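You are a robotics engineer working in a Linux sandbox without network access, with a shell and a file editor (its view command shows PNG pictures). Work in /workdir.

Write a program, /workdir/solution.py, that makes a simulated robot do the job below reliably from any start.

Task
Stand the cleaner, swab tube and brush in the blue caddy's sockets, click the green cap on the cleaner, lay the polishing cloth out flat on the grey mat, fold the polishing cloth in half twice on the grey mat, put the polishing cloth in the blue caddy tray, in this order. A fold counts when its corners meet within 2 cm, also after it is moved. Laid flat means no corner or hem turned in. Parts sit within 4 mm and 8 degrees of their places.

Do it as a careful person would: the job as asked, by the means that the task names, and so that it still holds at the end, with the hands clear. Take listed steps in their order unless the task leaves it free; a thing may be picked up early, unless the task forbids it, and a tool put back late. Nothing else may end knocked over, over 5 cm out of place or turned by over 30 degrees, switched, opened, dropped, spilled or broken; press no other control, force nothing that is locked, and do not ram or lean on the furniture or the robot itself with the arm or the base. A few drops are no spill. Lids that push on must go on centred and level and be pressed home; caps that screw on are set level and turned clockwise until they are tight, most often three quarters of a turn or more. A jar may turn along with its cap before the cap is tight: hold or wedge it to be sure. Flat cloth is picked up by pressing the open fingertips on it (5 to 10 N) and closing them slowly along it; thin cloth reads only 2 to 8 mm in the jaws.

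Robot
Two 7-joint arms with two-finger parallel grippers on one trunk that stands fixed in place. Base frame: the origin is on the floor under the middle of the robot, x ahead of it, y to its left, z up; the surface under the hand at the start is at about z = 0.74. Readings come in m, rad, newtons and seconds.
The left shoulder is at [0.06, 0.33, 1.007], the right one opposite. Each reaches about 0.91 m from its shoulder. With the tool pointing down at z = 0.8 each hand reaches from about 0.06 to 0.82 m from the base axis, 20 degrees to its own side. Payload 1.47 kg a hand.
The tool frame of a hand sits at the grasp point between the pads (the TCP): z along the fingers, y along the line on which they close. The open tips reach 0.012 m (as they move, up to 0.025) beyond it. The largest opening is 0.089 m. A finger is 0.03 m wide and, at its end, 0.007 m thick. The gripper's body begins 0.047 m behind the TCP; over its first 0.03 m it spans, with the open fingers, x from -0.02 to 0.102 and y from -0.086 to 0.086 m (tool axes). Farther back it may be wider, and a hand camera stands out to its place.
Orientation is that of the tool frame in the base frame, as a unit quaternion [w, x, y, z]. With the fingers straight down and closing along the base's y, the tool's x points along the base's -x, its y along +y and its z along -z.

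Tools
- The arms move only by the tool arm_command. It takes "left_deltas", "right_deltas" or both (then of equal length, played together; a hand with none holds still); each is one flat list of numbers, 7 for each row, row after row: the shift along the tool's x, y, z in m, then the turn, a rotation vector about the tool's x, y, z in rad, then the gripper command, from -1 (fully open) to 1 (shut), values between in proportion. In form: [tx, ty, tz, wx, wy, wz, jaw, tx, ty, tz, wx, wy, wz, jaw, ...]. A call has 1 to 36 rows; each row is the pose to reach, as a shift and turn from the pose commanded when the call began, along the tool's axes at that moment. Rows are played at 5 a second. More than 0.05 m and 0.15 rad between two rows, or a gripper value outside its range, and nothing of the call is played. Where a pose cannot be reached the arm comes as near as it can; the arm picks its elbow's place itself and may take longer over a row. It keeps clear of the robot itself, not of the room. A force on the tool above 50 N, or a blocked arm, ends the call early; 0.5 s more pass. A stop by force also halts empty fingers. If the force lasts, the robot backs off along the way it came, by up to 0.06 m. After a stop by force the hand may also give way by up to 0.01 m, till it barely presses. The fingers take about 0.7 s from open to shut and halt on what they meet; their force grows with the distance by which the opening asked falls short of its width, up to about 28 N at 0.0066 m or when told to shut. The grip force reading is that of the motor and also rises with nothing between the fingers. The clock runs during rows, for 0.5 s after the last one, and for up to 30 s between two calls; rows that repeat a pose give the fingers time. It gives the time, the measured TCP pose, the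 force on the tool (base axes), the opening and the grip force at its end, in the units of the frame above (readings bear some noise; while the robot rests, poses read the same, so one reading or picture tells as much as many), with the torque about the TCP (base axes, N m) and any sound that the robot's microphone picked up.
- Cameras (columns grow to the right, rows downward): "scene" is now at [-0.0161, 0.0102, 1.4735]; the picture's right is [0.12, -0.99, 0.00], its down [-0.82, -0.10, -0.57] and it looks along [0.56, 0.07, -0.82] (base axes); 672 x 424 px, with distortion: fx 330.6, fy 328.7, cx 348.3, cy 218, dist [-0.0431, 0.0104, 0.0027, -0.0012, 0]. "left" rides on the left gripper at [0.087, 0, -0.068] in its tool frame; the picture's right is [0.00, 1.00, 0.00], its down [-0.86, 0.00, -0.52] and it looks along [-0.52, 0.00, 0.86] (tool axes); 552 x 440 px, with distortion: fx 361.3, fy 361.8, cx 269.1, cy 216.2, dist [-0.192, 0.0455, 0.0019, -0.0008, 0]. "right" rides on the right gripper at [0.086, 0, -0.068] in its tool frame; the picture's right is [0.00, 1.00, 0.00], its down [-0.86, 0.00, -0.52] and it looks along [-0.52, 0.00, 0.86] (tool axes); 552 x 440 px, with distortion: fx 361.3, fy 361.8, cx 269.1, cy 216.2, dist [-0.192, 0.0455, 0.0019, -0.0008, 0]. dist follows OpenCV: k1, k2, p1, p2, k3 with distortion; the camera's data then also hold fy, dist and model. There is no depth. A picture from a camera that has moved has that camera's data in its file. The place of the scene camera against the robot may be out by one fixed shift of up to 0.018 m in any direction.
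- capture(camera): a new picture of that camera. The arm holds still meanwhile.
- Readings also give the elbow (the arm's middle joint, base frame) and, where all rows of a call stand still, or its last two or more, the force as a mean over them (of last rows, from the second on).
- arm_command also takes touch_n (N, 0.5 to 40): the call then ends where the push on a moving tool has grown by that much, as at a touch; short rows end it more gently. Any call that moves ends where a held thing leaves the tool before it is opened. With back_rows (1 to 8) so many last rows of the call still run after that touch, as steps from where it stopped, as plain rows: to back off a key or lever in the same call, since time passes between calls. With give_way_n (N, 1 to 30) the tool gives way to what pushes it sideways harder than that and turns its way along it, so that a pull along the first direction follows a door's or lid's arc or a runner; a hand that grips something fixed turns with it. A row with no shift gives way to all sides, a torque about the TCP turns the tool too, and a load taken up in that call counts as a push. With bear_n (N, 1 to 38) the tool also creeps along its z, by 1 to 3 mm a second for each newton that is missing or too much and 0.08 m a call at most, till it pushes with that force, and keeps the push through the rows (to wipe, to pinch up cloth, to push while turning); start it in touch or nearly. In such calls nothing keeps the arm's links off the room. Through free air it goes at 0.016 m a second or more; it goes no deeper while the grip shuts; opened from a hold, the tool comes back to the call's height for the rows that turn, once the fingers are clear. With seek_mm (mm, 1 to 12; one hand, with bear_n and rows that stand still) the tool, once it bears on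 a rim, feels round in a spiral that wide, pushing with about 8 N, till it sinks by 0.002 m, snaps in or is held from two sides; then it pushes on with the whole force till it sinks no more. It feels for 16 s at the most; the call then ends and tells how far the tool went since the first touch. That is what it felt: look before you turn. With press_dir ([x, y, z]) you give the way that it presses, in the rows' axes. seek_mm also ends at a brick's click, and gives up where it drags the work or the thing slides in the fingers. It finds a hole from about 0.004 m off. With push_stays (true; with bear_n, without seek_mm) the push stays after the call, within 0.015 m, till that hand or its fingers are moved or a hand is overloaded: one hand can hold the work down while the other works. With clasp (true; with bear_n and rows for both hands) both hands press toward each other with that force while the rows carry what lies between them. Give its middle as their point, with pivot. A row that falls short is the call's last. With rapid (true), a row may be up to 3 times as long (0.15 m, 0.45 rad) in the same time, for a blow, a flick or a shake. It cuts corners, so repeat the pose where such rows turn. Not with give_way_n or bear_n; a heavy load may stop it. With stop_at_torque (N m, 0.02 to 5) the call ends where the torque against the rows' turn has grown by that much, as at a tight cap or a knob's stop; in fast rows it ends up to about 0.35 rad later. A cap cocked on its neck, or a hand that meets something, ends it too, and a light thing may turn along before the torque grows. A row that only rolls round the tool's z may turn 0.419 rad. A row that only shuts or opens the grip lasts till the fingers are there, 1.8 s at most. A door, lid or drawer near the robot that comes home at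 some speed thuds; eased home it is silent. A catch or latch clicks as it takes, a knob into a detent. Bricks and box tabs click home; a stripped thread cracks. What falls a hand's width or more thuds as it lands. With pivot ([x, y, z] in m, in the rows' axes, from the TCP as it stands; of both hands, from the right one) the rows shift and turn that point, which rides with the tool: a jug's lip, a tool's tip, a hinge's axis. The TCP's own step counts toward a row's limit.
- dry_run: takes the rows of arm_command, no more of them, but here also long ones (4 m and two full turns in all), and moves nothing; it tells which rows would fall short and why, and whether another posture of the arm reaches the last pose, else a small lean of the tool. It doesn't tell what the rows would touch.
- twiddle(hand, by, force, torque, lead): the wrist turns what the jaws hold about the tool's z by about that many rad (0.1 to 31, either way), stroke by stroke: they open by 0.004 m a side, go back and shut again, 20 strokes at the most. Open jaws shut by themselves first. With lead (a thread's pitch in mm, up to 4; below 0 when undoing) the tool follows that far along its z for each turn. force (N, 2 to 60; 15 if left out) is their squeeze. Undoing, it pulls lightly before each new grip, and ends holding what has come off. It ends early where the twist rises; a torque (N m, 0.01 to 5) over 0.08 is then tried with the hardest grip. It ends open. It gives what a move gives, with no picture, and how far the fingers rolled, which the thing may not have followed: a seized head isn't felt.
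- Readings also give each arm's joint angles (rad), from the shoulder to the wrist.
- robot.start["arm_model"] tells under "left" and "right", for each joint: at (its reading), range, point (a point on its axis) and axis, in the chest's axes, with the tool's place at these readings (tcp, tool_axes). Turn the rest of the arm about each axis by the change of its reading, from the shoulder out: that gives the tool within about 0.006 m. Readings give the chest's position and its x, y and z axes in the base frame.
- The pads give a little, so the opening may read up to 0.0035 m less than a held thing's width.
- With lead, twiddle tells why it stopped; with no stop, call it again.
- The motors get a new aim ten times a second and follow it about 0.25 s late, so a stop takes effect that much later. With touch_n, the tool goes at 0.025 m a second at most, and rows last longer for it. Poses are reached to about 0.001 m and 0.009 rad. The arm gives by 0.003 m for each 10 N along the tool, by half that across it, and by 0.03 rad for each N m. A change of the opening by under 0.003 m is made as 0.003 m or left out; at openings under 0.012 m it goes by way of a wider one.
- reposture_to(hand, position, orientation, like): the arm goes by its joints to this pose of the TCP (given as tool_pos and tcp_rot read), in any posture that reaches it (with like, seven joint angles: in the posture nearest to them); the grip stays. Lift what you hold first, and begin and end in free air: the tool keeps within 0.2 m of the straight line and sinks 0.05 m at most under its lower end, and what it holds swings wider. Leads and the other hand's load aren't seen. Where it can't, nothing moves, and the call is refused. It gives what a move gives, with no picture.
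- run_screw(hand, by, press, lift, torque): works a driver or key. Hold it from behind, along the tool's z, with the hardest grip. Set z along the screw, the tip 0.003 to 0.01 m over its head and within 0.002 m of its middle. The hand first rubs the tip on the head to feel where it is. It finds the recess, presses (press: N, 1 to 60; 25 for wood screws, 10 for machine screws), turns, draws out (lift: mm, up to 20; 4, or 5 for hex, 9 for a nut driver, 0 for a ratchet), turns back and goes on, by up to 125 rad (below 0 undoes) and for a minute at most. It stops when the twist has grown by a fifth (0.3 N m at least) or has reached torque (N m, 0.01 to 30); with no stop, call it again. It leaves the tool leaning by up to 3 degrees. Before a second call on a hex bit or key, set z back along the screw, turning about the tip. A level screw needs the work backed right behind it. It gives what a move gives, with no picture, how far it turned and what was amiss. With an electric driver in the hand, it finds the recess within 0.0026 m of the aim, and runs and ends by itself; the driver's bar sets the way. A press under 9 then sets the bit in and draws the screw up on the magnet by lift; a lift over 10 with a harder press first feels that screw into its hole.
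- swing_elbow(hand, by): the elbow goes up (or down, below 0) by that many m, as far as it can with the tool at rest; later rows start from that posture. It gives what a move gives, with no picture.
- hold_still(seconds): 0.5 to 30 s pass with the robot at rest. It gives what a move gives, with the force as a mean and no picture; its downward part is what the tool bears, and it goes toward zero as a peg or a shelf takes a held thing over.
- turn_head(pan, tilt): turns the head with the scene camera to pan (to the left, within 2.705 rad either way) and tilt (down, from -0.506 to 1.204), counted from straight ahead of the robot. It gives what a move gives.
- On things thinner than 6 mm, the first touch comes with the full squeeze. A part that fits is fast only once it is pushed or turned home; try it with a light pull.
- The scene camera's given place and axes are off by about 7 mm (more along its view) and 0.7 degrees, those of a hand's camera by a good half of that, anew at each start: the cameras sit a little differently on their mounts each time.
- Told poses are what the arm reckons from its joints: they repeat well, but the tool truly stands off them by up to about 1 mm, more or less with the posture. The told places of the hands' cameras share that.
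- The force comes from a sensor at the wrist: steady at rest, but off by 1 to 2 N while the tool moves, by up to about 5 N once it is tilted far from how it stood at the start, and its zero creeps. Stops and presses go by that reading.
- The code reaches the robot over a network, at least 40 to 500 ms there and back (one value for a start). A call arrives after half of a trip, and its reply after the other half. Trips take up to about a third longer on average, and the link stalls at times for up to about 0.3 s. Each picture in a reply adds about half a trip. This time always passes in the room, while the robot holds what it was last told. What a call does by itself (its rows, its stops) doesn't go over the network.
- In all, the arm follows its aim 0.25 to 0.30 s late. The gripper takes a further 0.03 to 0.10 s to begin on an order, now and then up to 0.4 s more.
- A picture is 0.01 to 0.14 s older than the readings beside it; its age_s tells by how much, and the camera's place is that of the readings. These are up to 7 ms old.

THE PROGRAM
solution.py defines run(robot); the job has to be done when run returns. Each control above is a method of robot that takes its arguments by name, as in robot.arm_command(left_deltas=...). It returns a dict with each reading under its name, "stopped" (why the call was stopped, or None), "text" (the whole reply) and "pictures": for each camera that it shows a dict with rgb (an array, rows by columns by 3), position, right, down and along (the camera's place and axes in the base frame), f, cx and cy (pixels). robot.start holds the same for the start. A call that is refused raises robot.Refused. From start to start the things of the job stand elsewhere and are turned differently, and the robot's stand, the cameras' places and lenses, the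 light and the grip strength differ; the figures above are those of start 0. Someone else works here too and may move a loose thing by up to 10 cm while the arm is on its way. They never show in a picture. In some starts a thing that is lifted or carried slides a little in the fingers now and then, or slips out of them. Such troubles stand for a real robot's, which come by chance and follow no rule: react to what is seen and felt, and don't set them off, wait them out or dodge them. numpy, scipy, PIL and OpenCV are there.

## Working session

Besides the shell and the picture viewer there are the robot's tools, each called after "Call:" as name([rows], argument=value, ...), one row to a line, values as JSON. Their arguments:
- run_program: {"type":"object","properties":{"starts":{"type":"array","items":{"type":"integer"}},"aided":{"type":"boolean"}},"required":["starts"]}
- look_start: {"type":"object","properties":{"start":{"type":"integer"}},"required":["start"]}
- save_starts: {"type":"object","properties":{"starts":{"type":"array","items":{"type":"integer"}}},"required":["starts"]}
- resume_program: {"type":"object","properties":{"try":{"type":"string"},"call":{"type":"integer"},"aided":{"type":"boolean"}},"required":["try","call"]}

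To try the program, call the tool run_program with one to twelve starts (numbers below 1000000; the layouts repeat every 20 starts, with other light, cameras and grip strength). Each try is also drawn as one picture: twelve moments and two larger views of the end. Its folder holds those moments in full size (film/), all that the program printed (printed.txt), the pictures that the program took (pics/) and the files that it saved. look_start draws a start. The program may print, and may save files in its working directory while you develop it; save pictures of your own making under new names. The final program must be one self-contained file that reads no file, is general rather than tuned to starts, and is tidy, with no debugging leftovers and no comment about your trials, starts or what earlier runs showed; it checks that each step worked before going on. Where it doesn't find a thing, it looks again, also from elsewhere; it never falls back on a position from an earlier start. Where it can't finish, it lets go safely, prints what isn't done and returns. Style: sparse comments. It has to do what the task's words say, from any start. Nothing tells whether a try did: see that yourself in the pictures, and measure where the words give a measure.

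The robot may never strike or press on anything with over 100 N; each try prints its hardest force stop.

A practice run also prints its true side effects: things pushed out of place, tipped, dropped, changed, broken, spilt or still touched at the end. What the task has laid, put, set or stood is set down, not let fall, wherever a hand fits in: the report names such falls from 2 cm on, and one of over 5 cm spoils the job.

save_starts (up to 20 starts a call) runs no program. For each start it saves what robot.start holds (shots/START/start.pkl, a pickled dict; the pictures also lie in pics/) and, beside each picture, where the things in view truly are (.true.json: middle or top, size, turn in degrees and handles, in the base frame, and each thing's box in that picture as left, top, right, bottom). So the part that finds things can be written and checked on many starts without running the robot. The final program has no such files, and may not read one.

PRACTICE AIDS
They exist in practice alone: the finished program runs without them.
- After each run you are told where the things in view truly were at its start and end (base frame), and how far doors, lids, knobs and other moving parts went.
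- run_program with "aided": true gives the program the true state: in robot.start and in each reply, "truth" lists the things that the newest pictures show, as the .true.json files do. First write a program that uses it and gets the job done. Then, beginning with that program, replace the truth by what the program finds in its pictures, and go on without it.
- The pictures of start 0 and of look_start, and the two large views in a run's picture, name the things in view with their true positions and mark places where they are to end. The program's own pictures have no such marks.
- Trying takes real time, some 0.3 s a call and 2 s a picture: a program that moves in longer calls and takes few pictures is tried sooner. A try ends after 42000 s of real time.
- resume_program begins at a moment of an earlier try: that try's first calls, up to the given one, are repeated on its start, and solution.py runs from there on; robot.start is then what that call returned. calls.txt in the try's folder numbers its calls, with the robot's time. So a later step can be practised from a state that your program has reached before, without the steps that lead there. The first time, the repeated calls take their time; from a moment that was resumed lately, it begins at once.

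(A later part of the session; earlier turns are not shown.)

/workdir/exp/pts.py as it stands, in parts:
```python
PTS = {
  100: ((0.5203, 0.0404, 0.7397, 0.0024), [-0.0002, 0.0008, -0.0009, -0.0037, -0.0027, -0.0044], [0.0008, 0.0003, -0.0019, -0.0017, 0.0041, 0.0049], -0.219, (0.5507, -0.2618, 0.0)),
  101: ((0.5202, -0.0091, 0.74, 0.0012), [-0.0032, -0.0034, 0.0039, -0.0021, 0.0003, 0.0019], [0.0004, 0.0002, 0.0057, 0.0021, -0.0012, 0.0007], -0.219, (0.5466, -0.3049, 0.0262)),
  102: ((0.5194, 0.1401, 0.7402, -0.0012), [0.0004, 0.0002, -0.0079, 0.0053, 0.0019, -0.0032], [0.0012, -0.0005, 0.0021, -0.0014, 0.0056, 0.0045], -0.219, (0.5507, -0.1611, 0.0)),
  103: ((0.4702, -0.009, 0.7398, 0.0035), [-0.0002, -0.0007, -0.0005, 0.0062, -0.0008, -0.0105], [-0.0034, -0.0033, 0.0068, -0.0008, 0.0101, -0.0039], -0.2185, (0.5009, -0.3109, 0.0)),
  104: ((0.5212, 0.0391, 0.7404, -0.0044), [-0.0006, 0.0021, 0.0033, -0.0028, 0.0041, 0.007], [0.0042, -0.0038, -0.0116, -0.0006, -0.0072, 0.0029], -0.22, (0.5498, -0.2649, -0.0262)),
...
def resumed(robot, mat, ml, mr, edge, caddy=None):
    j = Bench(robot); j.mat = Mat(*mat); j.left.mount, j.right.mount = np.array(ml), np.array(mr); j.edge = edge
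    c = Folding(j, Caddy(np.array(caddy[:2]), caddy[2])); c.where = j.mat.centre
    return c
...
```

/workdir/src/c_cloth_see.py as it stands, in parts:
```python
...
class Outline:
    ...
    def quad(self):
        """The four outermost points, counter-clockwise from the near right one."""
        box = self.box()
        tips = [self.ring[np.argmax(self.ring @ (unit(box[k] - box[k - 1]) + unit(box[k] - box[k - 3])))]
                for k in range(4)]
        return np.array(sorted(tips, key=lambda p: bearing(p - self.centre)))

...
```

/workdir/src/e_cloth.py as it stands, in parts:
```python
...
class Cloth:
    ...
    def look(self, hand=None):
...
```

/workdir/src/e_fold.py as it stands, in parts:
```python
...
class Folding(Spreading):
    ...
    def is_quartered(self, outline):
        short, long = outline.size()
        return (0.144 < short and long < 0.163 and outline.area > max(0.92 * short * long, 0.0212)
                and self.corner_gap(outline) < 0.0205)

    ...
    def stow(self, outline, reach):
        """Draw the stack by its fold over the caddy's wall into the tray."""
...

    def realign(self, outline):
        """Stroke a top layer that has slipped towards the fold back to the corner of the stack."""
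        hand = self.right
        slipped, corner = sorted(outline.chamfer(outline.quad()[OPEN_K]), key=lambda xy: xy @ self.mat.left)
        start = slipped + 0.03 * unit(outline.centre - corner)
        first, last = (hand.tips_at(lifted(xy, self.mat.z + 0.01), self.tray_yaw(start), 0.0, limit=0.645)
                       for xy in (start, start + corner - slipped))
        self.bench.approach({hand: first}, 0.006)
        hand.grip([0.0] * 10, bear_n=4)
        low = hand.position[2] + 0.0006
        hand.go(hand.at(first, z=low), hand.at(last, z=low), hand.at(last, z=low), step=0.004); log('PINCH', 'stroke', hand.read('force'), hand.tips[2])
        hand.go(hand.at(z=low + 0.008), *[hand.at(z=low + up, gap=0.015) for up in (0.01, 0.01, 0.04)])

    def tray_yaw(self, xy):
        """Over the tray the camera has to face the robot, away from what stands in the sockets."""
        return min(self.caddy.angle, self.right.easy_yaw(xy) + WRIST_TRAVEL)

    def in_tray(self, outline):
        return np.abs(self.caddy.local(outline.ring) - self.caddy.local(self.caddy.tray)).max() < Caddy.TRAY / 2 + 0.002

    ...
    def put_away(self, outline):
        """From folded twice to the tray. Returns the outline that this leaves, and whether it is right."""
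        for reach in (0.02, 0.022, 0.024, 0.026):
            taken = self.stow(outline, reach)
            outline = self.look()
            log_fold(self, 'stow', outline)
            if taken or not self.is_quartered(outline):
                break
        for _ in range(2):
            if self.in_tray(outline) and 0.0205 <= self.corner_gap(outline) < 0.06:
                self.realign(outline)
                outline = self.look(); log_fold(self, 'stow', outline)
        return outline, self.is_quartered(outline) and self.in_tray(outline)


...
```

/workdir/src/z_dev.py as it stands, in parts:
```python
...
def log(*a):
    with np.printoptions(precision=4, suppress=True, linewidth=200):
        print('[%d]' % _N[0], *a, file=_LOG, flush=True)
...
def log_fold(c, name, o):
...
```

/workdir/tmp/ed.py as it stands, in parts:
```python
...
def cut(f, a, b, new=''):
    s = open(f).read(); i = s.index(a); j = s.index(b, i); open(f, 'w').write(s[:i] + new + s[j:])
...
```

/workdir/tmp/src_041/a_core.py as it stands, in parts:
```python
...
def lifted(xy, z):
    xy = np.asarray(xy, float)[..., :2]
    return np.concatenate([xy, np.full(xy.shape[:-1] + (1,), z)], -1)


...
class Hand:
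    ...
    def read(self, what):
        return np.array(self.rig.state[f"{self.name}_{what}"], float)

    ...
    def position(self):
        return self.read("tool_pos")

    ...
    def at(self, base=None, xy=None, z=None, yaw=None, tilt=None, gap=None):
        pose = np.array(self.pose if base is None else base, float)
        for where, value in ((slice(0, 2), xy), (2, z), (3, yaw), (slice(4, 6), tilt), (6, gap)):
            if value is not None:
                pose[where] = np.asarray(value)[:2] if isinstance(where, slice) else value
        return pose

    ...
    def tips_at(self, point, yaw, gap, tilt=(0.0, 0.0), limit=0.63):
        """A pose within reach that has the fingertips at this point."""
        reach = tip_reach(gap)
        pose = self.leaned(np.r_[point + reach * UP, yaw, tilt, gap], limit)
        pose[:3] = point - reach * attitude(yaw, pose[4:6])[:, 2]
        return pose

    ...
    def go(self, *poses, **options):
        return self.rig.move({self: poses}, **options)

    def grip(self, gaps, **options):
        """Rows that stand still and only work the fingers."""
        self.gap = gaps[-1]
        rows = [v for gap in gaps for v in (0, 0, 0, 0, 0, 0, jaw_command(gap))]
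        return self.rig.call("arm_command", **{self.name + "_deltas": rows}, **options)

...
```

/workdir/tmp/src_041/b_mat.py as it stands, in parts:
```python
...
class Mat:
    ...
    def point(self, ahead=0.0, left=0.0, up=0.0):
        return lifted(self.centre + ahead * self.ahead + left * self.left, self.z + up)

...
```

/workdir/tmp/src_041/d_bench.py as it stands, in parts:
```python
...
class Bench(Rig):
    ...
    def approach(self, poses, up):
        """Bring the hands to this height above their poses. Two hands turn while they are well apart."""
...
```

```bash
cd /workdir; cat src/a_core.py src/d_bench.py src/z_dev.py
```

```text
"""Pack the cleaning caddy: stand the three items in their sockets, cap the cleaner,
spread the polishing cloth on the mat, fold it twice and put it in the tray."""
import itertools

import cv2
import numpy as np
from scipy import ndimage
from scipy.optimize import least_squares
from scipy.spatial.transform import Rotation

OPEN = 0.0888
HOLDING = 0.0007
UP = np.array([0.0, 0.0, 1.0])


class Unfinished(Exception):
    pass


def unit(v):
    return v / max(np.linalg.norm(v), 1e-9)


def heading(angle):
    return np.array([np.cos(angle), np.sin(angle)])


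def bearing(v):
    return float(np.arctan2(v[1], v[0]))


def perp(v):
    return np.array([-v[1], v[0]])


def nearest_turn(angle, to, period=2 * np.pi):
    return (angle - to + period / 2) % period - period / 2 + to


def lifted(xy, z):
    xy = np.asarray(xy, float)[..., :2]
    return np.concatenate([xy, np.full(xy.shape[:-1] + (1,), z)], -1)


def attitude(yaw, tilt=(0.0, 0.0)):
    """Tool axes for fingers down, turned by yaw, then swung towards the level vector tilt."""
    swing = Rotation.from_rotvec([tilt[1], -tilt[0], 0.0])
    return (swing * Rotation.from_euler("yz", [np.pi, yaw])).as_matrix()


def tip_reach(gap):
    """How far the fingertips stand beyond the TCP at this opening."""
    return float(np.interp(gap, [0, 0.015, 0.03, 0.05, 0.07, OPEN],
                           [0.0245, 0.0252, 0.0248, 0.0228, 0.0187, 0.0124]))


# ---------------------------------------------------------------- cameras

class View:
    """A picture with its camera model; mount is a correction (shift, turn) in camera axes."""

    def __init__(self, picture, mount=np.zeros(6)):
        self.picture = picture
        self.rgb = np.asarray(picture["rgb"], np.uint8)
        axes = Rotation.from_matrix(np.array([picture[k] for k in ("right", "down", "along")]).T)
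        self.origin = np.asarray(picture["position"], float) + axes.apply(mount[:3])
        self.axes = (axes * Rotation.from_rotvec(mount[3:])).as_matrix()
        self.focal = np.array([picture["f"], picture.get("fy", picture["f"])])
        self.centre = np.array([picture["cx"], picture["cy"]])
        self.dist = np.asarray(picture.get("dist", np.zeros(5)), float)

    def _distort(self, n):
        k1, k2, p1, p2, k3 = self.dist
        x, y = n[..., 0], n[..., 1]
        r = x * x + y * y
        gain = 1 + r * (k1 + r * (k2 + r * k3))
        return np.stack([x * gain + 2 * p1 * x * y + p2 * (r + 2 * x * x),
                         y * gain + p1 * (r + 2 * y * y) + 2 * p2 * x * y], -1)

    def project(self, points):
        local = (np.asarray(points, float) - self.origin) @ self.axes
        n = np.clip(local[..., :2] / np.maximum(local[..., 2:], 1e-4), -1.6, 1.6)
        return self._distort(n) * self.focal + self.centre

    def rays(self, pixels):
        seen = (np.asarray(pixels, float) - self.centre) / self.focal
        n = seen.copy()
        for _ in range(15):
            n = n + seen - self._distort(n)
        return lifted(n, 1.0) @ self.axes.T

    def on_plane(self, pixels, z):
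        rays = self.rays(pixels)
        return self.origin + rays * (z - self.origin[2]) / np.minimum(rays[..., 2:], -1e-3)

    def sample(self, image, points, outside=0):
        pixels = self.project(points).astype(np.float32)
        values = cv2.remap(image, pixels.reshape(-1, pixels.shape[-2], 2), None, cv2.INTER_LINEAR,
                           borderValue=(outside,) * 4)
        return values.reshape(pixels.shape[:-1] + image.shape[2:])


# ---------------------------------------------------------------- arms

class Hand:
    """One arm. A pose is [x, y, z, yaw, tilt x, tilt y, opening]."""

    def __init__(self, rig, name):
        self.rig, self.name = rig, name
        self.side = 1 if name == "left" else -1
        self.shoulder = np.array([0.06, 0.33 * self.side, 1.007])
        self.mount = np.zeros(6)
        self.gap = self.width if self.width > 0.01 else 0.0
        self.busy = False

    def read(self, what):
        return np.array(self.rig.state[f"{self.name}_{what}"], float)

    @property
    def position(self):
        return self.read("tool_pos")

    @property
    def width(self):
        return float(self.read("grip_width"))

    @property
    def axes(self):
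        return Rotation.from_quat(np.roll(self.read("tcp_rot"), -1)).as_matrix()

    @property
    def pose(self):
        axes = self.axes
        tilt = unit(axes[:2, 2]) * np.arccos(np.clip(-axes[2, 2], -1, 1))
        upright = attitude(0.0) @ attitude(0.0, tilt).T @ axes
        # The wrist joint's reading tells which whole turn the yaw is in.
        rough = self.easy_yaw(self.position) + self.side * self.read("joint angles")[6]
        return np.r_[self.position, nearest_turn(bearing(-upright[:, 0]), rough), tilt, self.gap]

    def easy_yaw(self, xy):
        """The yaw in the middle of the wrist's travel."""
        return bearing(np.asarray(xy)[:2] - self.shoulder[:2]) + self.side * np.pi

    def at(self, base=None, xy=None, z=None, yaw=None, tilt=None, gap=None):
        pose = np.array(self.pose if base is None else base, float)
        for where, value in ((slice(0, 2), xy), (2, z), (3, yaw), (slice(4, 6), tilt), (6, gap)):
            if value is not None:
                pose[where] = np.asarray(value)[:2] if isinstance(where, slice) else value
        return pose

    def stretch(self, pose):
        """Distance from the shoulder to the wrist at this pose."""
        along = attitude(pose[3], pose[4:6])[:, 2]
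        arm = pose[:3] - 0.247 * along - self.shoulder
        height = arm @ along
        return np.hypot(height, np.linalg.norm(arm - height * along) - 0.076)

    def leaned(self, pose, limit=0.62):
        """The pose, with the fingers swung outwards as far as the reach asks for."""
        pose = np.array(pose, float)
        outwards = unit(pose[:2] - self.shoulder[:2])
        for _ in range(60):
            if self.stretch(pose) <= limit:
                break
            pose[4:6] += 0.02 * outwards
        return pose

    def tips_at(self, point, yaw, gap, tilt=(0.0, 0.0), limit=0.63):
        """A pose within reach that has the fingertips at this point."""
        reach = tip_reach(gap)
        pose = self.leaned(np.r_[point + reach * UP, yaw, tilt, gap], limit)
        pose[:3] = point - reach * attitude(yaw, pose[4:6])[:, 2]
        return pose

    @property
    def tips(self):
        return self.position + tip_reach(self.width) * self.axes[:, 2]

    def go(self, *poses, **options):
        return self.rig.move({self: poses}, **options)

    def grip(self, gaps, **options):
        """Rows that stand still and only work the fingers."""
        self.gap = gaps[-1]
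        rows = [v for gap in gaps for v in (0, 0, 0, 0, 0, 0, jaw_command(gap))]
        return self.rig.call("arm_command", **{self.name + "_deltas": rows}, **options)

    def sink(self, depth, **options):
        """Rows that go straight down, slowly."""
        down = -UP @ self.axes
        rows = [float(v) for d in np.linspace(0, depth, 21)[1:] for v in (*d * down, 0, 0, 0, jaw_command(self.gap))]
        return self.rig.call("arm_command", **{self.name + "_deltas": rows}, **options)

    def look(self):
        return View(self.rig.call("capture", camera=self.name)["pictures"][self.name], self.mount)

    def viewpoint(self, target, height, yaw, slant=0.0):
        """A pose whose camera looks at target from this height, slant off the vertical."""
        tilt = heading(yaw) * (slant - 0.43)
        eye = np.asarray(target, float) + lifted(-heading(yaw) * height * np.tan(slant), height)
        return np.r_[eye - attitude(yaw, tilt) @ [0.087, 0.0, -0.068], yaw, tilt, OPEN]


def jaw_command(gap):
    return float(np.clip(1 - 2 * gap / OPEN, -1, 1))


class Rig:
    def __init__(self, robot):
        self.robot = robot
        self.state = dict(robot.start)
        self.left, self.right = Hand(self, "left"), Hand(self, "right")
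        self.hands = (self.left, self.right)

    def call(self, control, **arguments):
        reply = getattr(self.robot, control)(**arguments)
        self.state.update(reply)
        return reply

    def move(self, paths, step=0.04, **options):
        """Run the hands through their poses together. Returns None, or why they stopped."""
        hands = list(paths)
        knots = np.array([[hand.pose, *paths[hand]] for hand in hands]).swapaxes(0, 1)
        rows = []
        for a, b in zip(knots, knots[1:]):
            change = np.abs(b - a)
            count = max(np.linalg.norm(change[:, :3], axis=1).max() / step,
                        np.linalg.norm(change[:, 3:6], axis=1).max() / 0.125, change[:, 6].max() / 0.03)
            rows += list(np.linspace(a, b, max(int(np.ceil(count)), 1) + 1)[1:])
        for part in np.array_split(np.array(rows), -(-len(rows) // 36)):
            deltas = {}
            for hand, poses in zip(hands, part.swapaxes(0, 1)):
                position, axes = hand.position, hand.axes
                deltas[hand.name + "_deltas"] = [float(v) for p in poses for v in (
                    *((p[:3] - position) @ axes),
                    *Rotation.from_matrix(axes.T @ attitude(p[3], p[4:6])).as_rotvec(), jaw_command(p[6]))]
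                hand.gap = poses[-1, 6]
            try:
                reply = self.call("arm_command", **deltas, **options)
            except self.robot.Refused as refusal:
                return str(refusal)
            if reply["stopped"]:
                return reply["stopped"]
            if "bear_n" not in options and any(np.linalg.norm(hand.position - pose[:3]) > 0.012
                                               for hand, pose in zip(hands, part[-1])):
                return "fell short"
        return None


# ---------------------------------------------------------------- the bench

ROUGH_HEIGHT = 0.74


def hands_gap(a, b, camera=0.075):
    """Level distance between the middle lines of two hands, each from its fingers to its camera."""
    lines = [pose[:2] - np.linspace(0, camera, 5)[:, None] * heading(pose[3]) for pose in (a, b)]
    return np.linalg.norm(lines[0][:, None] - lines[1], axis=-1).min()


class Bench(Rig):
    """The robot at its bench: knows the mat, and where the hands wait."""

    mat = edge = None

    def other(self, hand):
        return self.right if hand is self.left else self.left

    def parked(self, hand):
        return hand.at(xy=(0.38, self.mat.centre[1] + hand.side * 0.38), z=1.02, yaw=hand.side * 2.7,
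                       tilt=(0, 0), gap=OPEN)

    def raised(self, hand):
        return hand.leaned(hand.at(z=max(hand.position[2], self.mat.z + 0.15)))

    def park(self, *hands):
        return self.move({h: [self.raised(h), self.parked(h)] for h in hands})

    def withdraw(self):
        """Set down whatever is still held, and take the hands clear."""
        for hand in self.hands:
            if hand.gap == 0 and hand.width > HOLDING:
                hand.go(hand.at(z=self.mat.z + 0.03), step=0.005, touch_n=3)
                hand.go(hand.at(gap=hand.width + 0.02))
        self.park(*self.hands)

    def unwind(self):
        """Bring back upright an elbow that has wandered, before the shoulder runs out of travel."""
        wound = [hand for hand in self.hands if abs(hand.read("joint angles")[2]) > 0.9]
        if not wound or any(hand.busy for hand in self.hands):
            return
        self.park(*self.hands)
        for hand in wound:
            pose = self.parked(hand)
            out = bearing(pose[:2] - hand.shoulder[:2])
            like = [-hand.side * out, -0.3, 0, 2.0, 0, 1.2, hand.side * (pose[3] - hand.easy_yaw(pose))]
            try:
                self.call("reposture_to", hand=hand.name, position=pose[:3].tolist(), like=[float(q) for q in like],
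                          orientation=np.roll(Rotation.from_matrix(attitude(pose[3])).as_quat(), 1).tolist())
            except self.robot.Refused:
                log('REFUSED')
                self.call("swing_elbow", hand=hand.name, by=0.3)
            log('UNWIND', hand.name)

    def alone(self, hand, *poses):
        """Take one hand through these poses while the other, unless it is busy, makes room."""
        self.unwind()
        other = self.other(hand)
        paths = {hand: [self.raised(hand), *poses]}
        if not other.busy and np.linalg.norm(other.position - self.parked(other)[:3]) > 0.02:
            paths[hand].insert(0, self.raised(hand))
            paths[other] = [self.raised(other)] + [self.parked(other)] * (len(poses) + 1)
        return self.move(paths) and hand.go(*poses)

    def approach(self, poses, up):
        """Bring the hands to this height above their poses. Two hands turn while they are well apart."""
        def above(hand, height, aside=0.0):
            pose = poses[hand]
            return hand.leaned(hand.at(pose, xy=pose[:2] + aside * hand.side * self.mat.left, z=pose[2] + height), 0.645)
        if len(poses) == 1:
            hand, = poses
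            return self.alone(hand, above(hand, 0.13), above(hand, up))
        if hands_gap(self.left.pose, self.right.pose, 0) < 0.32:
            self.move({h: [self.raised(h), h.leaned(h.at(self.raised(h), xy=h.position[:2] + 0.08 * h.side * self.mat.left))]
                       for h in poses})
        self.unwind()
        return self.move({h: [self.raised(h), above(h, 0.13, 0.09), above(h, 0.12), above(h, up)] for h in poses})

    def picture(self, hand, aim, height, yaw, slant):
        self.alone(hand, hand.leaned(hand.viewpoint(lifted(aim, self.mat.z), height, yaw, slant)))
        return hand.look()

    def find_mat(self):
        self.mat = rough_mat(View(self.state["pictures"]["scene"]), ROUGH_HEIGHT)
        if not self.mat:
            self.mat = Mat(0.55, 0.0, ROUGH_HEIGHT, 0.0)
        for ahead, left in ((0, 0), (0, 0.15), (0, -0.15), (-0.1, 0), (0.1, 0)):
            aim = self.mat.point(ahead, left)
            found = rough_mat(self.picture(self.left, aim, 0.42, np.pi, 0.1), ROUGH_HEIGHT)
            if found:
                return found
        raise Unfinished("the grey mat is not in sight")

    def feel_table(self):
        hand = self.right
        pose = hand.tips_at(self.mat.point(-0.02, -0.05, 0.02), -np.pi, 0.0)
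        self.alone(hand, hand.at(pose, z=pose[2] + 0.12), pose)
        if not hand.go(hand.at(pose, z=pose[2] - 0.04), step=0.002, touch_n=3):
            raise Unfinished("the table is not where it should be")
        return hand.tips[2]

    def survey(self):
        """Find the mat and the table's near edge, and calibrate both hand cameras on the mat."""
        self.mat = self.find_mat()
        self.mat.z = self.feel_table(); log('TOUCH', self.mat.z)
        shots = [[], []]
        for offset in (0.0, 0.5, -0.5):
            for hand, pictures in zip(self.hands[::-1], shots[::-1]):
                for turn, height, slant in ((-1.3, 0.4, 0.35), (0, 0.42, 0.1), (0, 0.28, 0.45), (1.3, 0.34, 0.0)):
                    yaw = hand.easy_yaw(self.mat.centre) + (turn + offset) * hand.side
                    pictures.append(self.picture(hand, self.mat.centre, height, yaw, slant).picture)
            mat, mounts = calibrate(shots, self.mat)
            edges = [table_edge(View(p, m), mat) for pictures, m in zip(shots, mounts) for p in pictures]
            if any(edges):
                self.mat, (self.left.mount, self.right.mount) = mat, mounts
                self.edge = np.median([e for e in edges if e])
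                log('MAT', self.mat.centre, self.mat.z, self.mat.angle, *mounts, self.edge, edges)
                return
        raise Unfinished("the edges of the grey mat and of the table are not clear")


# ---------------------------------------------------------------- DEV
import pickle as _pk, time as _tm
_T0 = _tm.time(); _LOG = open('log.txt', 'w'); TRUTH = {}; _N = [0]
def log(*a):
    with np.printoptions(precision=4, suppress=True, linewidth=200):
        print('[%d]' % _N[0], *a, file=_LOG, flush=True)
_call = Rig.call
def _dev_call(self, control, **a):
    r = _call(self, control, **a); _N[0] += 1
    for t in r.get('truth') or []: TRUTH[t['name']] = t
    if control == 'capture':
        c = a['camera']; h = {'left': self.left, 'right': self.right}.get(c)
        p = dict(r['pictures'][c]); p['rgb'] = None
        _pk.dump(dict(pic=p, mount=h.mount if h else np.zeros(6), truth=dict(TRUTH), state={k: v for k, v in self.state.items() if k not in ('pictures', 'arm_model', 'truth', 'text')}), open('v%03d_%s.pkl' % (_N[0], c), 'wb'))
        t = TRUTH.get('polishing cloth')
        if t and 'own_corners' in t: log('  pic', c, t['own_corners'], t['lies_open'], t['top_z'])
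    else:
        opts = {k: v for k, v in a.items() if not k.endswith('_deltas')}
        for h in self.hands:
            if h.name + '_deltas' in a or a.get('hand') == h.name:
                log('  .', h.name[0], 't%.0f r%.0f' % (r['time'], _tm.time() - _T0), np.round(h.pose, 3), 'w', h.width, 'F', h.read('force'), opts or '', (r['stopped'] or '')[:90], '|' + r['text'].split('\n')[-1][:200] if not r['text'].split('\n')[-1].startswith(('head', 'stopped')) else '')
    return r
Rig.call = _dev_call
_init = Rig.__init__
def _dev_init(self, robot):
    _init(self, robot)
    for t in robot.start.get('truth') or []: TRUTH[t['name']] = t
Rig.__init__ = _dev_init
_KEYS = {0.4514: 0, 0.4545: 1, 0.4513: 2, 0.3882: 3, 0.4318: 4, 0.3903: 5, 0.4376: 6, 0.483: 7, 0.4424: 8, 0.438: 9, 0.4608: 15, 0.4254: 11, 0.4566: 12, 0.3902: 13, 0.439: 14, 0.3803: 16, 0.3904: 17, 0.3743: 18, 0.4682: 19}
def which(rig): return _KEYS.get(rig.robot.start['left_tool_pos'][0], -1)
def gaps(tag, *more):
    t = TRUTH.get('polishing cloth')
    if not t: return log('SEE', tag, *more)
    C = np.array(t['own_corners']); log('SEE', tag, t['lies_open'], np.round([1000 * np.linalg.norm(C[k] - C[k - 1]) for k in range(4)]), np.round([1000 * np.linalg.norm(C[k] - C[k - 2]) for k in range(2)]), 'z', np.round(1000 * (C[:, 2] - 0.74)), *more)
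_NAMES = {'cleaner': 'screen cleaner', 'swab tube': 'swab tube', 'brush': 'dust brush', 'cap': 'cleaner cap'}
def true_foot(item, foot):
    t = TRUTH.get(_NAMES[item.name])
    if not t: return ''
    p = np.r_[t['centre'][:2], t['foot_top_z'][0]]
    return 'true %s' % p if foot is None else 'err %s' % np.round(1000 * (foot - p), 1)
BUDGET = 4300
def over_budget(): return _tm.time() - _T0 > BUDGET
def log_spread(c, outline, grips):
    q = outline.quad(); gaps('area %.4f' % outline.area, [(int(k.angle), int(1000 * k.blunt), [int(100 * l) for l in k.lengths]) for k in outline.corners if k.angle < 125], len(outline.hems()), len(grips), np.round(1000 * np.linalg.norm(q - np.roll(q, 1, 0), axis=1)), np.round(1000 * np.abs(c.mat.local(outline.ring)).max()))
def log_fold(c, name, o):
    tag = {'fold_once': 'fold1', 'raise_ridge': 'fold-tent', 'fold_again': 'fold2', 'stow': 'tray', 'pat': 'fold2p'}[name]
    t = TRUTH.get('polishing cloth'); g = ''
    if t:
        C = np.array(t['own_corners']); D = np.sort(np.linalg.norm(C[:, None] - C, axis=-1)[np.triu_indices(4, 1)]); g = 'G%d' % round(1000 * (D[-1] if tag in ('fold2', 'fold2p', 'tray') else D[1]))
        log('LOC', tag, np.round(1000 * c.mat.local(C)).astype(int).tolist(), np.round(1000 * (C[:, 2] - 0.74)))
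    log('SEE', tag, g, '%dx%d' % tuple(np.round(1000 * o.size())), 'a%d' % round(1e4 * o.area), 'c%d' % round(1000 * c.corner_gap(o)))
    if tag in ('fold2', 'tray') and CLOSEUP:
        h = c.left if tag == 'fold2' else c.right; c.view(h, o.quad()[3] * 0.75 + o.centre * 0.25, 0, 0.3, 0.2); log('CLOSE', tag)
def log_loc(c, tag, camera='scene'):
    if camera: c.bench.call('capture', camera=camera)
    if 'polishing cloth' in TRUTH:
        C = np.array(TRUTH['polishing cloth']['own_corners']); log('LOC', tag, np.round(1000 * c.mat.local(C)).astype(int).tolist(), np.round(1000 * (C[:, 2] - 0.74)))
CLOSEUP = False; REDO = False; VARIANT = [0]
_run = run
def run(robot):
    VARIANT[0] = _KEYS.get(robot.start['left_tool_pos'][0], 10); log('VARIANT', VARIANT[0])
    try: _run(robot)
    except Exception:
        import traceback; log(traceback.format_exc())
```

```bash
cd /workdir; cat src/c_cloth_see.py; cat build.sh final.sh tl.py tmp/ed.py; cat exp/k2.py exp/pts.py
```

```text
# ---------------------------------------------------------------- seeing the cloth

CLOTH_SIDE = 0.30


def yellowness(rgb):
    """About 1 on the cloth, 0 elsewhere, and in proportion across its outline."""
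    rgb = cv2.GaussianBlur(rgb.astype(np.float32), (0, 0), 0.6)
    red, green, blue = np.moveaxis(rgb, -1, 0)
    excess = np.minimum(red, green) - blue
    sure = (excess > 0.25 * rgb.max(-1) + 4) & (green > 0.68 * red) & (green < 1.2 * red)
    weight = cv2.erode(sure.astype(np.float32), np.ones((3, 3)))
    level = cv2.blur(excess * weight, (9, 9)) / (cv2.blur(weight, (9, 9)) + 1e-6)
    edge = np.clip(excess / np.maximum(level, 20), 0, 1) * (level > 0)
    return np.maximum(edge, weight)


class Corner:
    """A bend of the outline: its tip, the two edges leaving it, and where they stop running straight."""

    def __init__(self, ring, index):
        arms = [ring[(index + way * np.arange(1, 330)) % len(ring)] for way in (1, -1)]
        middles = [arm[6:36].mean(0) for arm in arms]
        self.edges = [np.linalg.svd(arm[6:36] - m, full_matrices=False)[2][0] for arm, m in zip(arms, middles)]
        self.edges = [e * np.sign(e @ (m - ring[index])) for e, m in zip(self.edges, middles)]
        self.angle = np.degrees(np.arccos(np.clip(self.edges[0] @ self.edges[1], -1, 1)))
        self.inward = unit(self.edges[0] + self.edges[1])
        run = np.linalg.lstsq(np.array([self.edges[0], -self.edges[1]]).T, middles[1] - middles[0], rcond=None)[0]
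        self.tip = ring[index]
        self.blunt = np.linalg.norm(middles[0] + run[0] * self.edges[0] - self.tip)
        self.ends = []
        for arm in arms:
            for n in range(12, len(arm), 3):
                if np.abs((arm[6:n] - arm[6]) @ perp(unit(arm[n] - arm[6]))).max() > 0.002 + 0.00002 * n:
                    break
            self.ends.append(arm[n - 5])
        self.lengths = [np.linalg.norm(end - self.tip) for end in self.ends]
        self.square = 72 < self.angle < 108 and min(self.lengths) > 0.03 and self.blunt < 0.008


class Outline:
    """The cloth's outline on the table top, counter-clockwise in steps of 1 mm."""

    CELL = 0.001

    def __init__(self, view, centre, z):
        self.view, self.z = view, z
        self.grid = plan_grid(centre, 0.4, self.CELL, z)
        plan = view.sample(yellowness(view.rgb), self.grid)
        mask = cv2.morphologyEx((plan > 0.5).astype(np.uint8), cv2.MORPH_OPEN, np.ones((3, 3)))
        contours = cv2.findContours(mask, cv2.RETR_EXTERNAL, cv2.CHAIN_APPROX_NONE)[0]
        contour = max(contours, key=cv2.contourArea, default=np.zeros((1, 1, 2), np.int32))
        self.mask = cv2.drawContours(np.zeros_like(mask), [contour], -1, 1, -1)
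        self.area = self.mask.sum() * self.CELL ** 2
        self.corners = []
        if self.area < 0.004:
            return
        self.centre = self.grid[self.mask > 0].mean(0)[:2]
        ring = ndimage.gaussian_filter1d(self.grid[contour[:, 0, 1], contour[:, 0, 0], :2], 1.5, 0, mode="wrap")
        if cv2.contourArea(ring.astype(np.float32), True) < 0:
            ring = ring[::-1]
        run = np.r_[0, np.cumsum(np.linalg.norm(np.diff(ring, axis=0), axis=1))]
        self.ring = ring = np.stack([np.interp(np.arange(0, run[-1], 0.001), run, c) for c in ring.T], -1)
        before, after = ring - np.roll(ring, 16, 0), np.roll(ring, -16, 0) - ring
        turn = np.arctan2(np.sum(perp(before.T).T * after, 1), np.sum(before * after, 1))
        peaks = (turn == ndimage.maximum_filter1d(turn, 31, mode="wrap")) & (turn > 0.6)
        self.corners = [Corner(ring, i) for i in np.flatnonzero(peaks)]

    def depth(self, xy):
        """How far inside the outline this point lies."""
        return cv2.pointPolygonTest(self.ring.astype(np.float32), tuple(map(float, xy)), True)

    def is_cut(self):
        """Whether the outline runs into the border of the picture."""
        pixels = self.view.project(lifted(self.ring, self.z))
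        return pixels.min() < 3 or (self.view.rgb.shape[1::-1] - pixels).min() < 4

    def farthest(self, origin):
        return self.ring[np.argmax(np.linalg.norm(self.ring - origin, axis=1))]

    def corner_near(self, xy, within=0.025):
        near = [c for c in self.corners if np.linalg.norm(c.tip - xy) < within]
        return min(near, key=lambda c: np.linalg.norm(c.tip - xy), default=None)

    def hems(self):
        """Pairs of square corners that one whole hem joins."""
        square = [c for c in self.corners if c.square]
        return [(a, b) for a in square for b in square
                if -0.03 < np.linalg.norm(b.tip - a.tip) - CLOTH_SIDE < 0.012
                and min(a.edges[0] @ unit(b.tip - a.tip), b.edges[1] @ unit(a.tip - b.tip)) > 0.96]

    def box(self):
        """Corners of the smallest rectangle round the outline."""
        return cv2.boxPoints(cv2.minAreaRect(self.ring.astype(np.float32) * 1000)) / 1000.0

    def size(self):
        """Short and long side of that rectangle."""
        return np.sort(cv2.minAreaRect(self.ring.astype(np.float32) * 1000)[1]) / 1000

    def quad(self):
        """The four outermost points, counter-clockwise from the near right one."""
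        box = self.box()
        tips = [self.ring[np.argmax(self.ring @ (unit(box[k] - box[k - 1]) + unit(box[k] - box[k - 3])))]
                for k in range(4)]
        return np.array(sorted(tips, key=lambda p: bearing(p - self.centre)))

    def chamfer(self, tip):
        """The ends of the cut across this corner of a stack, which are corners of two of its layers."""
        box = self.box()
        k = np.argmin(np.linalg.norm(box - tip, axis=1))
        u, v = unit(box[k] - box[k - 1]), unit(box[k] - box[k - 3])
        return [self.ring[np.argmax(self.ring @ way)] for way in (4 * u + v, u + 4 * v)]
#!/bin/bash
./mk.sh src/a_core.py src/b_mat.py src/c_*.py src/d_*.py src/e_*.py "$@"
#!/bin/bash
./build.sh > /dev/null
python - <<'P'
import re, ast
out = []
for line in open('solution.py').read().split('\n'):
    if line.rstrip().endswith('# DEV') or re.match(r'\s*log(_spread|_fold|_loc)?\(', line): continue
    out.append(re.sub(r'; log(_spread|_fold|_loc)?\(.*$', '', line))
text = '\n'.join(out).rstrip() + '\n'
ast.parse(text)
assert not re.search(r'(?<!np.)\blog\(|TRUTH|true_foot|truth|DEV|over_budget', text)
open('solution.py', 'w').write(text)
P
python -m pyflakes solution.py 2>/dev/null; wc -l solution.py; awk 'length > 125' solution.py | wc -l
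import sys,re
for r in sys.argv[1:]:
    out=[]
    for l in open(r+'/log.txt'):
        m=re.match(r'\[(\d+)\] (.*)',l)
        if not m:
            if 'Error' in l or 'Unfinished' in l and 'raise' not in l: out.append(l.strip()[:70])
            continue
        n,t=m.groups()
        if t.startswith('SEE area'): a=t.split(); out.append('#%s %s/%s'%(n,a[2][2:5],a[3]))
        elif t.startswith(('SEE fold','SEE tray','SEE chk')): out.append('#%s '%n+re.sub(r'\.|\s+(?=\s)|(?<=\[) +','',t[4:]))
        elif t.startswith('ACT'): out.append(t.split()[1].upper())
        elif t.startswith('PINCH'): out.append('p'+re.sub(r'0\.00|[\[\] ]','',t[6:].replace(' [',':')))
        elif t.startswith('SPAN'): out.append('s'+t.split()[1][2:5])
        elif t.startswith('STOP'): out.append('STOP@%s(%s)'%(n,t[5:60]))
        elif t.startswith(('UNWIND','REFUSED')): out.append(t[0].lower()+t.split()[1][0])
        elif t.startswith(('SEEK','TOP')): out.append(t[:11])
    print(r.split('/')[-1],' '.join(out))
def sub(f, a, b):
    s = open(f).read(); assert s.count(a) == 1, (f, a, s.count(a)); open(f, 'w').write(s.replace(a, b))
def cut(f, a, b, new=''):
    s = open(f).read(); i = s.index(a); j = s.index(b, i); open(f, 'w').write(s[:i] + new + s[j:])
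F = 'src/e_fold.py'; C = 'src/e_cloth.py'; A = 'src/a_core.py'; B = 'src/d_bench.py'; I = 'src/d_items.py'; S = 'src/c_cloth_see.py'
OPEN_K = 3
def slide(c, o):
    h = c.right; t = o.quad()[3]; s = t + np.array([0.03, -0.055]); e = s + np.array([-0.012, -0.024])
    P = lambda xy, up: h.tips_at(lifted(xy, c.mat.z + up), -np.pi, 0.0)
    c.bench.approach({h: P(s, 0.006)}, 0.006); h.grip([0.0] * 10, bear_n=4); low = h.position[2] + 0.0006
    h.go(h.at(P(e, 0), z=low), step=0.004); h.go(h.at(z=low + 0.04))
    o = c.look(); log_fold(c, 'fold_again', o); return o
def hang(c):
    here = c.mat.local(c.right.tips); c.carry((*here, 0.17, c.swing), step=0.025); log_loc(c, 'hang', 'right'); log('PINCH', 'hang', [c.right.width])
def high_in(c):
    ahead, left = c.mat.local(c.caddy.tray)
    c.carry((ahead, left + 0.12, 0.155, 0), (ahead, left + 0.06, 0.115, 0), (ahead, left, 0.075, 0), (ahead, left - 0.04, 0.04, 0), (ahead, left - 0.063, 0.014, 0), step=0.02)
    c.where = c.caddy.tray; log_loc(c, 'in', 'right'); c.release(0.034); o = c.look(); log_fold(c, 'stow', o)
def relay(c):
    left, end, radius = 0.05, 0.12, 0.115
    c.take_up(c.swing - np.pi / 2)
    c.comb(left, 0.14, 0.04, (end - 0.15, left, 0.02, 0), (end - 0.03, left, 0.014, 0), (end, left, 0.012, 0)); log_loc(c, 'straight')
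    arc = [(end - radius * (1 - np.cos(t)), left - radius * np.sin(t), 0.012, -t) for t in np.linspace(0, np.pi / 2, 13)[1:]]
    c.carry(*arc, (end - radius, left - radius - 0.02, 0.008, -np.pi / 2), step=0.02)
    c.where = c.mat.point(0, -0.02)[:2]; c.release(0.03); o = c.look(); log_fold(c, 'fold_again', o); return o
@guarded
def run(robot):
    c = resumed(robot, *PTS[118]); c.where = c.mat.point(0, -0.02)[:2]
    o = slide(c, c.look())
    for _ in range(2):
        c.scoop(o, 0.02); hang(c); o = relay(c)
    c.scoop(o, 0.02); hang(c); high_in(c)
PTS = {
  100: ((0.5203, 0.0404, 0.7397, 0.0024), [-0.0002, 0.0008, -0.0009, -0.0037, -0.0027, -0.0044], [0.0008, 0.0003, -0.0019, -0.0017, 0.0041, 0.0049], -0.219, (0.5507, -0.2618, 0.0)),
  101: ((0.5202, -0.0091, 0.74, 0.0012), [-0.0032, -0.0034, 0.0039, -0.0021, 0.0003, 0.0019], [0.0004, 0.0002, 0.0057, 0.0021, -0.0012, 0.0007], -0.219, (0.5466, -0.3049, 0.0262)),
  102: ((0.5194, 0.1401, 0.7402, -0.0012), [0.0004, 0.0002, -0.0079, 0.0053, 0.0019, -0.0032], [0.0012, -0.0005, 0.0021, -0.0014, 0.0056, 0.0045], -0.219, (0.5507, -0.1611, 0.0)),
  103: ((0.4702, -0.009, 0.7398, 0.0035), [-0.0002, -0.0007, -0.0005, 0.0062, -0.0008, -0.0105], [-0.0034, -0.0033, 0.0068, -0.0008, 0.0101, -0.0039], -0.2185, (0.5009, -0.3109, 0.0)),
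  104: ((0.5212, 0.0391, 0.7404, -0.0044), [-0.0006, 0.0021, 0.0033, -0.0028, 0.0041, 0.007], [0.0042, -0.0038, -0.0116, -0.0006, -0.0072, 0.0029], -0.22, (0.5498, -0.2649, -0.0262)),
  105: ((0.4709, -0.0094, 0.7398, 0.0003), [0.0015, 0.0014, 0.0025, -0.0039, -0.0004, 0.0028], [-0.0006, -0.0007, -0.0041, -0.0078, 0.0066, -0.0016], -0.219, (0.5007, -0.3117, 0.0)),
  106: ((0.5207, 0.0392, 0.74, 0.0047), [-0.0004, 0.0018, -0.0081, 0.001, -0.0019, -0.0049], [0.0059, 0.0035, 0.0029, -0.0056, 0.0033, -0.0086], -0.219, (0.5521, -0.2632, 0.0262)),
  107: ((0.5675, 0.0897, 0.7402, -0.0086), [0.0031, 0.0017, -0.004, -0.0047, -0.0078, 0.0117], [-0.0018, 0.0013, -0.0052, 0.0026, -0.004, 0.0101], -0.218, (0.5891, -0.2128, 0.0262)),
  108: ((0.5214, 0.0396, 0.7394, -0.0031), [-0.0016, -0.0008, -0.0056, -0.0051, -0.0006, -0.0031], [-0.0013, -0.0029, 0.0108, -0.0094, -0.0051, 0.0068], -0.219, (0.5511, -0.2599, 0.0)),
  109: ((0.5195, 0.0398, 0.7405, -0.0026), [-0.0007, 0.002, -0.0068, 0.0022, 0.0025, 0.0003], [-0.0017, 0.0028, 0.0036, -0.001, 0.0029, 0.0043], -0.219, (0.5437, -0.258, -0.0262)),
  110: ((0.5207, -0.0587, 0.74, 0.0018), [0.0035, -0.0044, 0.0071, -0.0024, 0.0029, -0.0023], [0.0009, 0.0003, -0.0051, -0.0058, 0.0071, -0.0044], -0.219, (0.5526, -0.3565, 0.0)),
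  111: ((0.5187, 0.0907, 0.7399, 0.0024), [-0.0053, -0.0003, -0.0042, 0.0007, 0.0028, -0.0071], [0.0024, 0.0044, 0.0084, -0.0038, -0.0034, 0.0134], -0.218, (0.5458, -0.2096, 0.0262)),
}
def resumed(robot, mat, ml, mr, edge, caddy=None):
    j = Bench(robot); j.mat = Mat(*mat); j.left.mount, j.right.mount = np.array(ml), np.array(mr); j.edge = edge
    c = Folding(j, Caddy(np.array(caddy[:2]), caddy[2])); c.where = j.mat.centre
    return c
def guarded(f):
    def run(robot):
        try: f(robot)
        except Exception:
            import traceback; log(traceback.format_exc())
    return run
def loc(c, tag, shot=True):
    if shot: c.bench.call('capture', camera='scene')
    C = np.array(TRUTH['polishing cloth']['own_corners']); log('LOC', tag, np.round(1000 * c.mat.local(C)).astype(int).tolist(), np.round(1000 * (C[:, 2] - 0.74)))
CLOSEUP = False
PTS.update({112: ((0.5706, -0.0592, 0.7413, 0.0069), [-0.0002, -0.0034, -0.0001, -0.0078, 0.0053, -0.0013], [0.0008, -0.0002, 0.0048, -0.002, 0.0001, 0.0031], -0.218, (0.6019, -0.3613, 0.0)), 113: ((0.52, 0.14, 0.7401, 0.0036), [-0.0006, -0.0, -0.0128, 0.005, -0.0049, 0.0045], [-0.0028, -0.0026, 0.0084, -0.0024, 0.0025, 0.0004], -0.219, (0.5502, -0.1621, 0.0)), 114: ((0.5686, 0.0398, 0.7389, -0.0005), [0.0059, -0.0011, 0.0045, 0.0052, -0.0012, 0.0007], [0.0006, -0.0013, 0.0041, 0.0061, 0.0042, 0.0041], -0.218, (0.5995, -0.2609, 0.0)), 117: ((0.5208, -0.0594, 0.74, -0.0004), [-0.0031, -0.0003, 0.0002, -0.0098, 0.0012, 0.0052], [0.0003, -0.0044, -0.0134, -0.0022, -0.0019, 0.0009], -0.22, (0.5494, -0.3599, 0.0)), 118: ((0.6189, 0.0905, 0.7406, 0.0041), [0.0035, 0.0045, -0.0038, 0.0011, 0.0024, -0.0014], [-0.0008, -0.0033, -0.0112, 0.0043, 0.0003, -0.0025], -0.22, (0.6453, -0.2143, 0.0262))})
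```

```bash
cd /workdir; cp -r src tmp/src_044; python - <<'P'
exec(open('tmp/ed.py').read())
cut(F, "    def realign(self, outline):", "    def tray_yaw(self, xy):")
cut(F, "        for _ in range(2):\n            if self.in_tray(outline) and 0.0205", "        return outline, self.is_quartered(outline) and self.in_tray(outline)")
P
cat > exp/k3.py <<'P'
OPEN_K = 3
def slide(c, o):
    h = c.right; t = o.quad()[3]; s = t + np.array([0.03, -0.055]); e = s + np.array([-0.012, -0.024])
    P = lambda xy, up: h.tips_at(lifted(xy, c.mat.z + up), -np.pi, 0.0)
    c.bench.approach({h: P(s, 0.006)}, 0.006); h.grip([0.0] * 10, bear_n=4); low = h.position[2] + 0.0006
    h.go(h.at(P(e, 0), z=low), step=0.004); h.go(h.at(z=low + 0.04))
    o = c.look(); log_fold(c, 'fold_again', o); return o
@guarded
def run(robot):
    c = resumed(robot, *PTS[118]); c.where = c.mat.point(0, -0.02)[:2]
    o = slide(c, c.look())
    for reach in (0.0145, 0.016, 0.0175, 0.019):
        log('ACT', reach)
        taken = c.stow(o, reach)
        o = c.look(); log_fold(c, 'stow', o)
        if taken: break
P
./build.sh src/z_dev.py exp/pts.py exp/k3.py; cat tmp/lc.py
```

```text
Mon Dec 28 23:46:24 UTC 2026
import sys,re,ast,glob,os,numpy as np
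d=sorted(glob.glob('/workdir/runs/*'),key=os.path.getmtime)[-1]
for l in open(d+'/log.txt'):
    m=re.match(r'\[(\d+)\] LOC (\S+) (\[\[.*\]\]) \[(.*)\]',l)
    if m:
        P=np.array(ast.literal_eval(m.group(3))); print(m.group(1),m.group(2),str((P-P[0]).tolist()[1:]).replace(' ',''),'z',' '.join(m.group(4).replace('.','').split()))
    elif re.search('SEE|PINCH|STOP|Error|Unfin|line ',l): print('   ',l.split('] ',1)[-1].strip().replace('SEE ','').replace('PINCH ',''),end=';')
```

Call:
resume_program(try="034_start118", call=186, aided=true)

```text
start 118: the program ran to its end; ended at 578 s after 18 calls; force stops 0; side effects: none; picture: runs/045_start118/film.png
truly, at the start (base frame, m): screen cleaner middle [0.438, -0.236, 0.791], turned 112.0 degrees; swab tube middle [0.461, -0.131, 0.779], turned 27.0 degrees; dust brush middle [0.444, -0.293, 0.79], turned -79.0 degrees; cleaner cap middle [0.457, -0.349, 0.754], turned -131.0 degrees; polishing cloth middle [0.703, 0.346, 0.756], its own corners [[0.658, 0.314, 0.741], [0.714, 0.262, 0.747], [0.808, 0.425, 0.741], [0.655, 0.374, 0.741]], 27% lying open; grey mat top [0.62, 0.09, 0.74], turned -90.0 degrees; blue caddy tray top [0.625, -0.215, 0.744], turned -90.0 degrees; cleaning caddy middle [0.653, -0.215, 0.756], turned -90.0 degrees; bench supply middle [0.646, -0.48, 0.81], turned -90.0 degrees; dead battery middle [0.516, 0.488, 0.742], turned -90.0 degrees; red test lead middle [0.48, -0.516, 0.743]; black test lead middle [0.375, -0.516, 0.743]; smartphone cover middle [0.535, 0.57, 0.744], turned -90.0 degrees
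truly, at the end (base frame, m): screen cleaner middle [0.75, -0.148, 0.795], turned 12.0 degrees; swab tube middle [0.751, -0.218, 0.783], turned 25.0 degrees; dust brush middle [0.752, -0.28, 0.794], turned 94.0 degrees; cleaner cap middle [0.75, -0.148, 0.837], turned -133.0 degrees; polishing cloth middle [0.618, -0.213, 0.748], its own corners [[0.549, -0.141, 0.747], [0.551, -0.14, 0.749], [0.549, -0.145, 0.75], [0.547, -0.147, 0.745]], 25% lying open; grey mat top [0.62, 0.09, 0.74], turned -90.0 degrees; blue caddy tray top [0.623, -0.217, 0.744], turned -89.0 degrees; dead battery middle [0.516, 0.488, 0.742], turned -90.0 degrees; smartphone cover middle [0.535, 0.57, 0.744], turned -90.0 degrees; cleaning caddy middle [0.651, -0.216, 0.756], turned -89.0 degrees; coil plate middle [0.655, 0.57, 0.743], turned -90.0 degrees; bench supply middle [0.646, -0.48, 0.81], turned -90.0 degrees
```

```bash
cd /workdir; python tmp/lc.py; cat runs/045_start118/log.txt | tail -32 | cut -c1-200
```

```text
8 fold2 [[3,2],[-2,-12],[-2,-11]] z 3 5 6 1
    fold2 G15 152x155 a229 c17;    shut [0.005];    scoop [0.004];13 scoop [[4,2],[-1,-11],[-1,-11]] z 3 5 6 1
    in [0.0043];15 in [[2,1],[0,-5],[-2,-6]] z 7 9 10 5
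18 tray [[2,1],[0,-4],[-2,-6]] z 7 9 10 5
    tray G9 152x152 a225 c7;[1]   . l t535 r3 [0.613 0.069 1.11  3.142 0.311 0.002 0.089] w 0.0888 F [0.4 0.1 0.1]   
[2]   pic left [[0.55, 0.11, 0.743], [0.553, 0.112, 0.745], [0.548, 0.103, 0.746], [0.546, 0.1, 0.741]] 0.26 0.757
[3]   . l t543 r15 [0.379 0.471 1.02  2.704 0.002 0.002 0.089] w 0.0888 F [ 0.4  0.3 -0.2]   
[3]   . r t543 r15 [ 0.578  0.056  0.777 -3.138  0.004 -0.002  0.   ] w 0.0 F [-0.1  0.2 -0.1]   
[4]   . r t546 r25 [ 0.578  0.057  0.769 -3.138  0.004  0.     0.   ] w 0.0 F [-1.1 -0.7  4.2] {'bear_n': 4}  
[5]   . r t548 r35 [ 0.568  0.031  0.769 -3.138 -0.004  0.004  0.   ] w 0.0 F [0.  1.6 2.5]   
[6]   . r t549 r42 [ 0.567  0.03   0.807 -3.136 -0.004  0.002  0.   ] w 0.0 F [-0.2  0.5 -0.5]   
[7]   . l t555 r49 [ 0.608  0.032  1.11   3.146  0.305 -0.001  0.089] w 0.0888 F [0.6 0.3 0.2]   
[7]   . r t555 r49 [ 0.379 -0.287  1.021 -2.708 -0.002 -0.002  0.089] w 0.0888 F [ 0.   0.4 -0.3]   
[8]   pic left [[0.53, 0.082, 0.743], [0.533, 0.084, 0.745], [0.528, 0.07, 0.746], [0.528, 0.071, 0.741]] 0.26 0.759
[8] LOC fold2 [[-89, -8], [-86, -6], [-91, -20], [-91, -19]] [3. 5. 6. 1.]
[8] SEE fold2 G15 152x155 a229 c17
[8] ACT 0.0145
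[9]   . l t562 r61 [ 0.381  0.472  1.019  2.7    0.002 -0.     0.089] w 0.0888 F [ 0.1  0.  -0.2]   
[9]   . r t562 r61 [ 0.621 -0.061  0.778 -2.951 -0.03   0.17   0.028] w 0.0284 F [ 0.   0.5 -0.1]   
[10]   . r t565 r70 [ 0.621 -0.058  0.768 -2.951 -0.03   0.164  0.028] w 0.0284 F [-3.8 -2.5  8.3] {'bear_n': 8}  
[11]   . r t568 r95 [ 0.621 -0.043  0.772 -2.953  0.011  0.007  0.   ] w 0.005 F [ 1.  -1.6  9. ]   
[11] PINCH shut [0.005]
[12]   . r t569 r107 [ 0.617 -0.043  0.787 -2.951 -0.     0.002  0.   ] w 0.004 F [ 0.1  0.3 -0.2]   
[12] PINCH scoop [0.004]
[13]   pic right [[0.53, 0.079, 0.743], [0.534, 0.081, 0.745], [0.529, 0.068, 0.746], [0.529, 0.068, 0.741]] 0.24 0.772
[13] LOC scoop [[-89, -11], [-85, -9], [-90, -22], [-90, -22]] [3. 5. 6. 1.]
[14]   . r t573 r151 [ 0.618 -0.278  0.78  -3.134 -0.006  0.006  0.   ] w 0.0043 F [-0.2  1.2  0.3]   
[14] PINCH in [0.0043]
[15]   pic right [[0.549, -0.141, 0.747], [0.551, -0.14, 0.749], [0.549, -0.146, 0.75], [0.547, -0.147, 0.745]] 0.24 0.765
[15] LOC in [[-71, -231], [-69, -230], [-71, -236], [-73, -237]] [ 7.  9. 10.  5.]
[16]   . r t575 r169 [ 0.618 -0.278  0.799 -3.136 -0.006  0.004  0.034] w 0.0343 F [-0.3  0.  -0.3]   
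[17]   . r t578 r174 [ 0.61  -0.214  1.109 -3.138  0.311 -0.007  0.089] w 0.0888 F [ 0.4 -0.1 -0.3]   
[18]   pic right [[0.549, -0.141, 0.747], [0.551, -0.14, 0.749], [0.549, -0.145, 0.75], [0.547, -0.147, 0.745]] 0.25 0.76
[18] LOC tray [[-71, -231], [-69, -230], [-71, -235], [-73, -237]] [ 7.  9. 10.  5.]
[18] SEE tray G9 152x152 a225 c7
```

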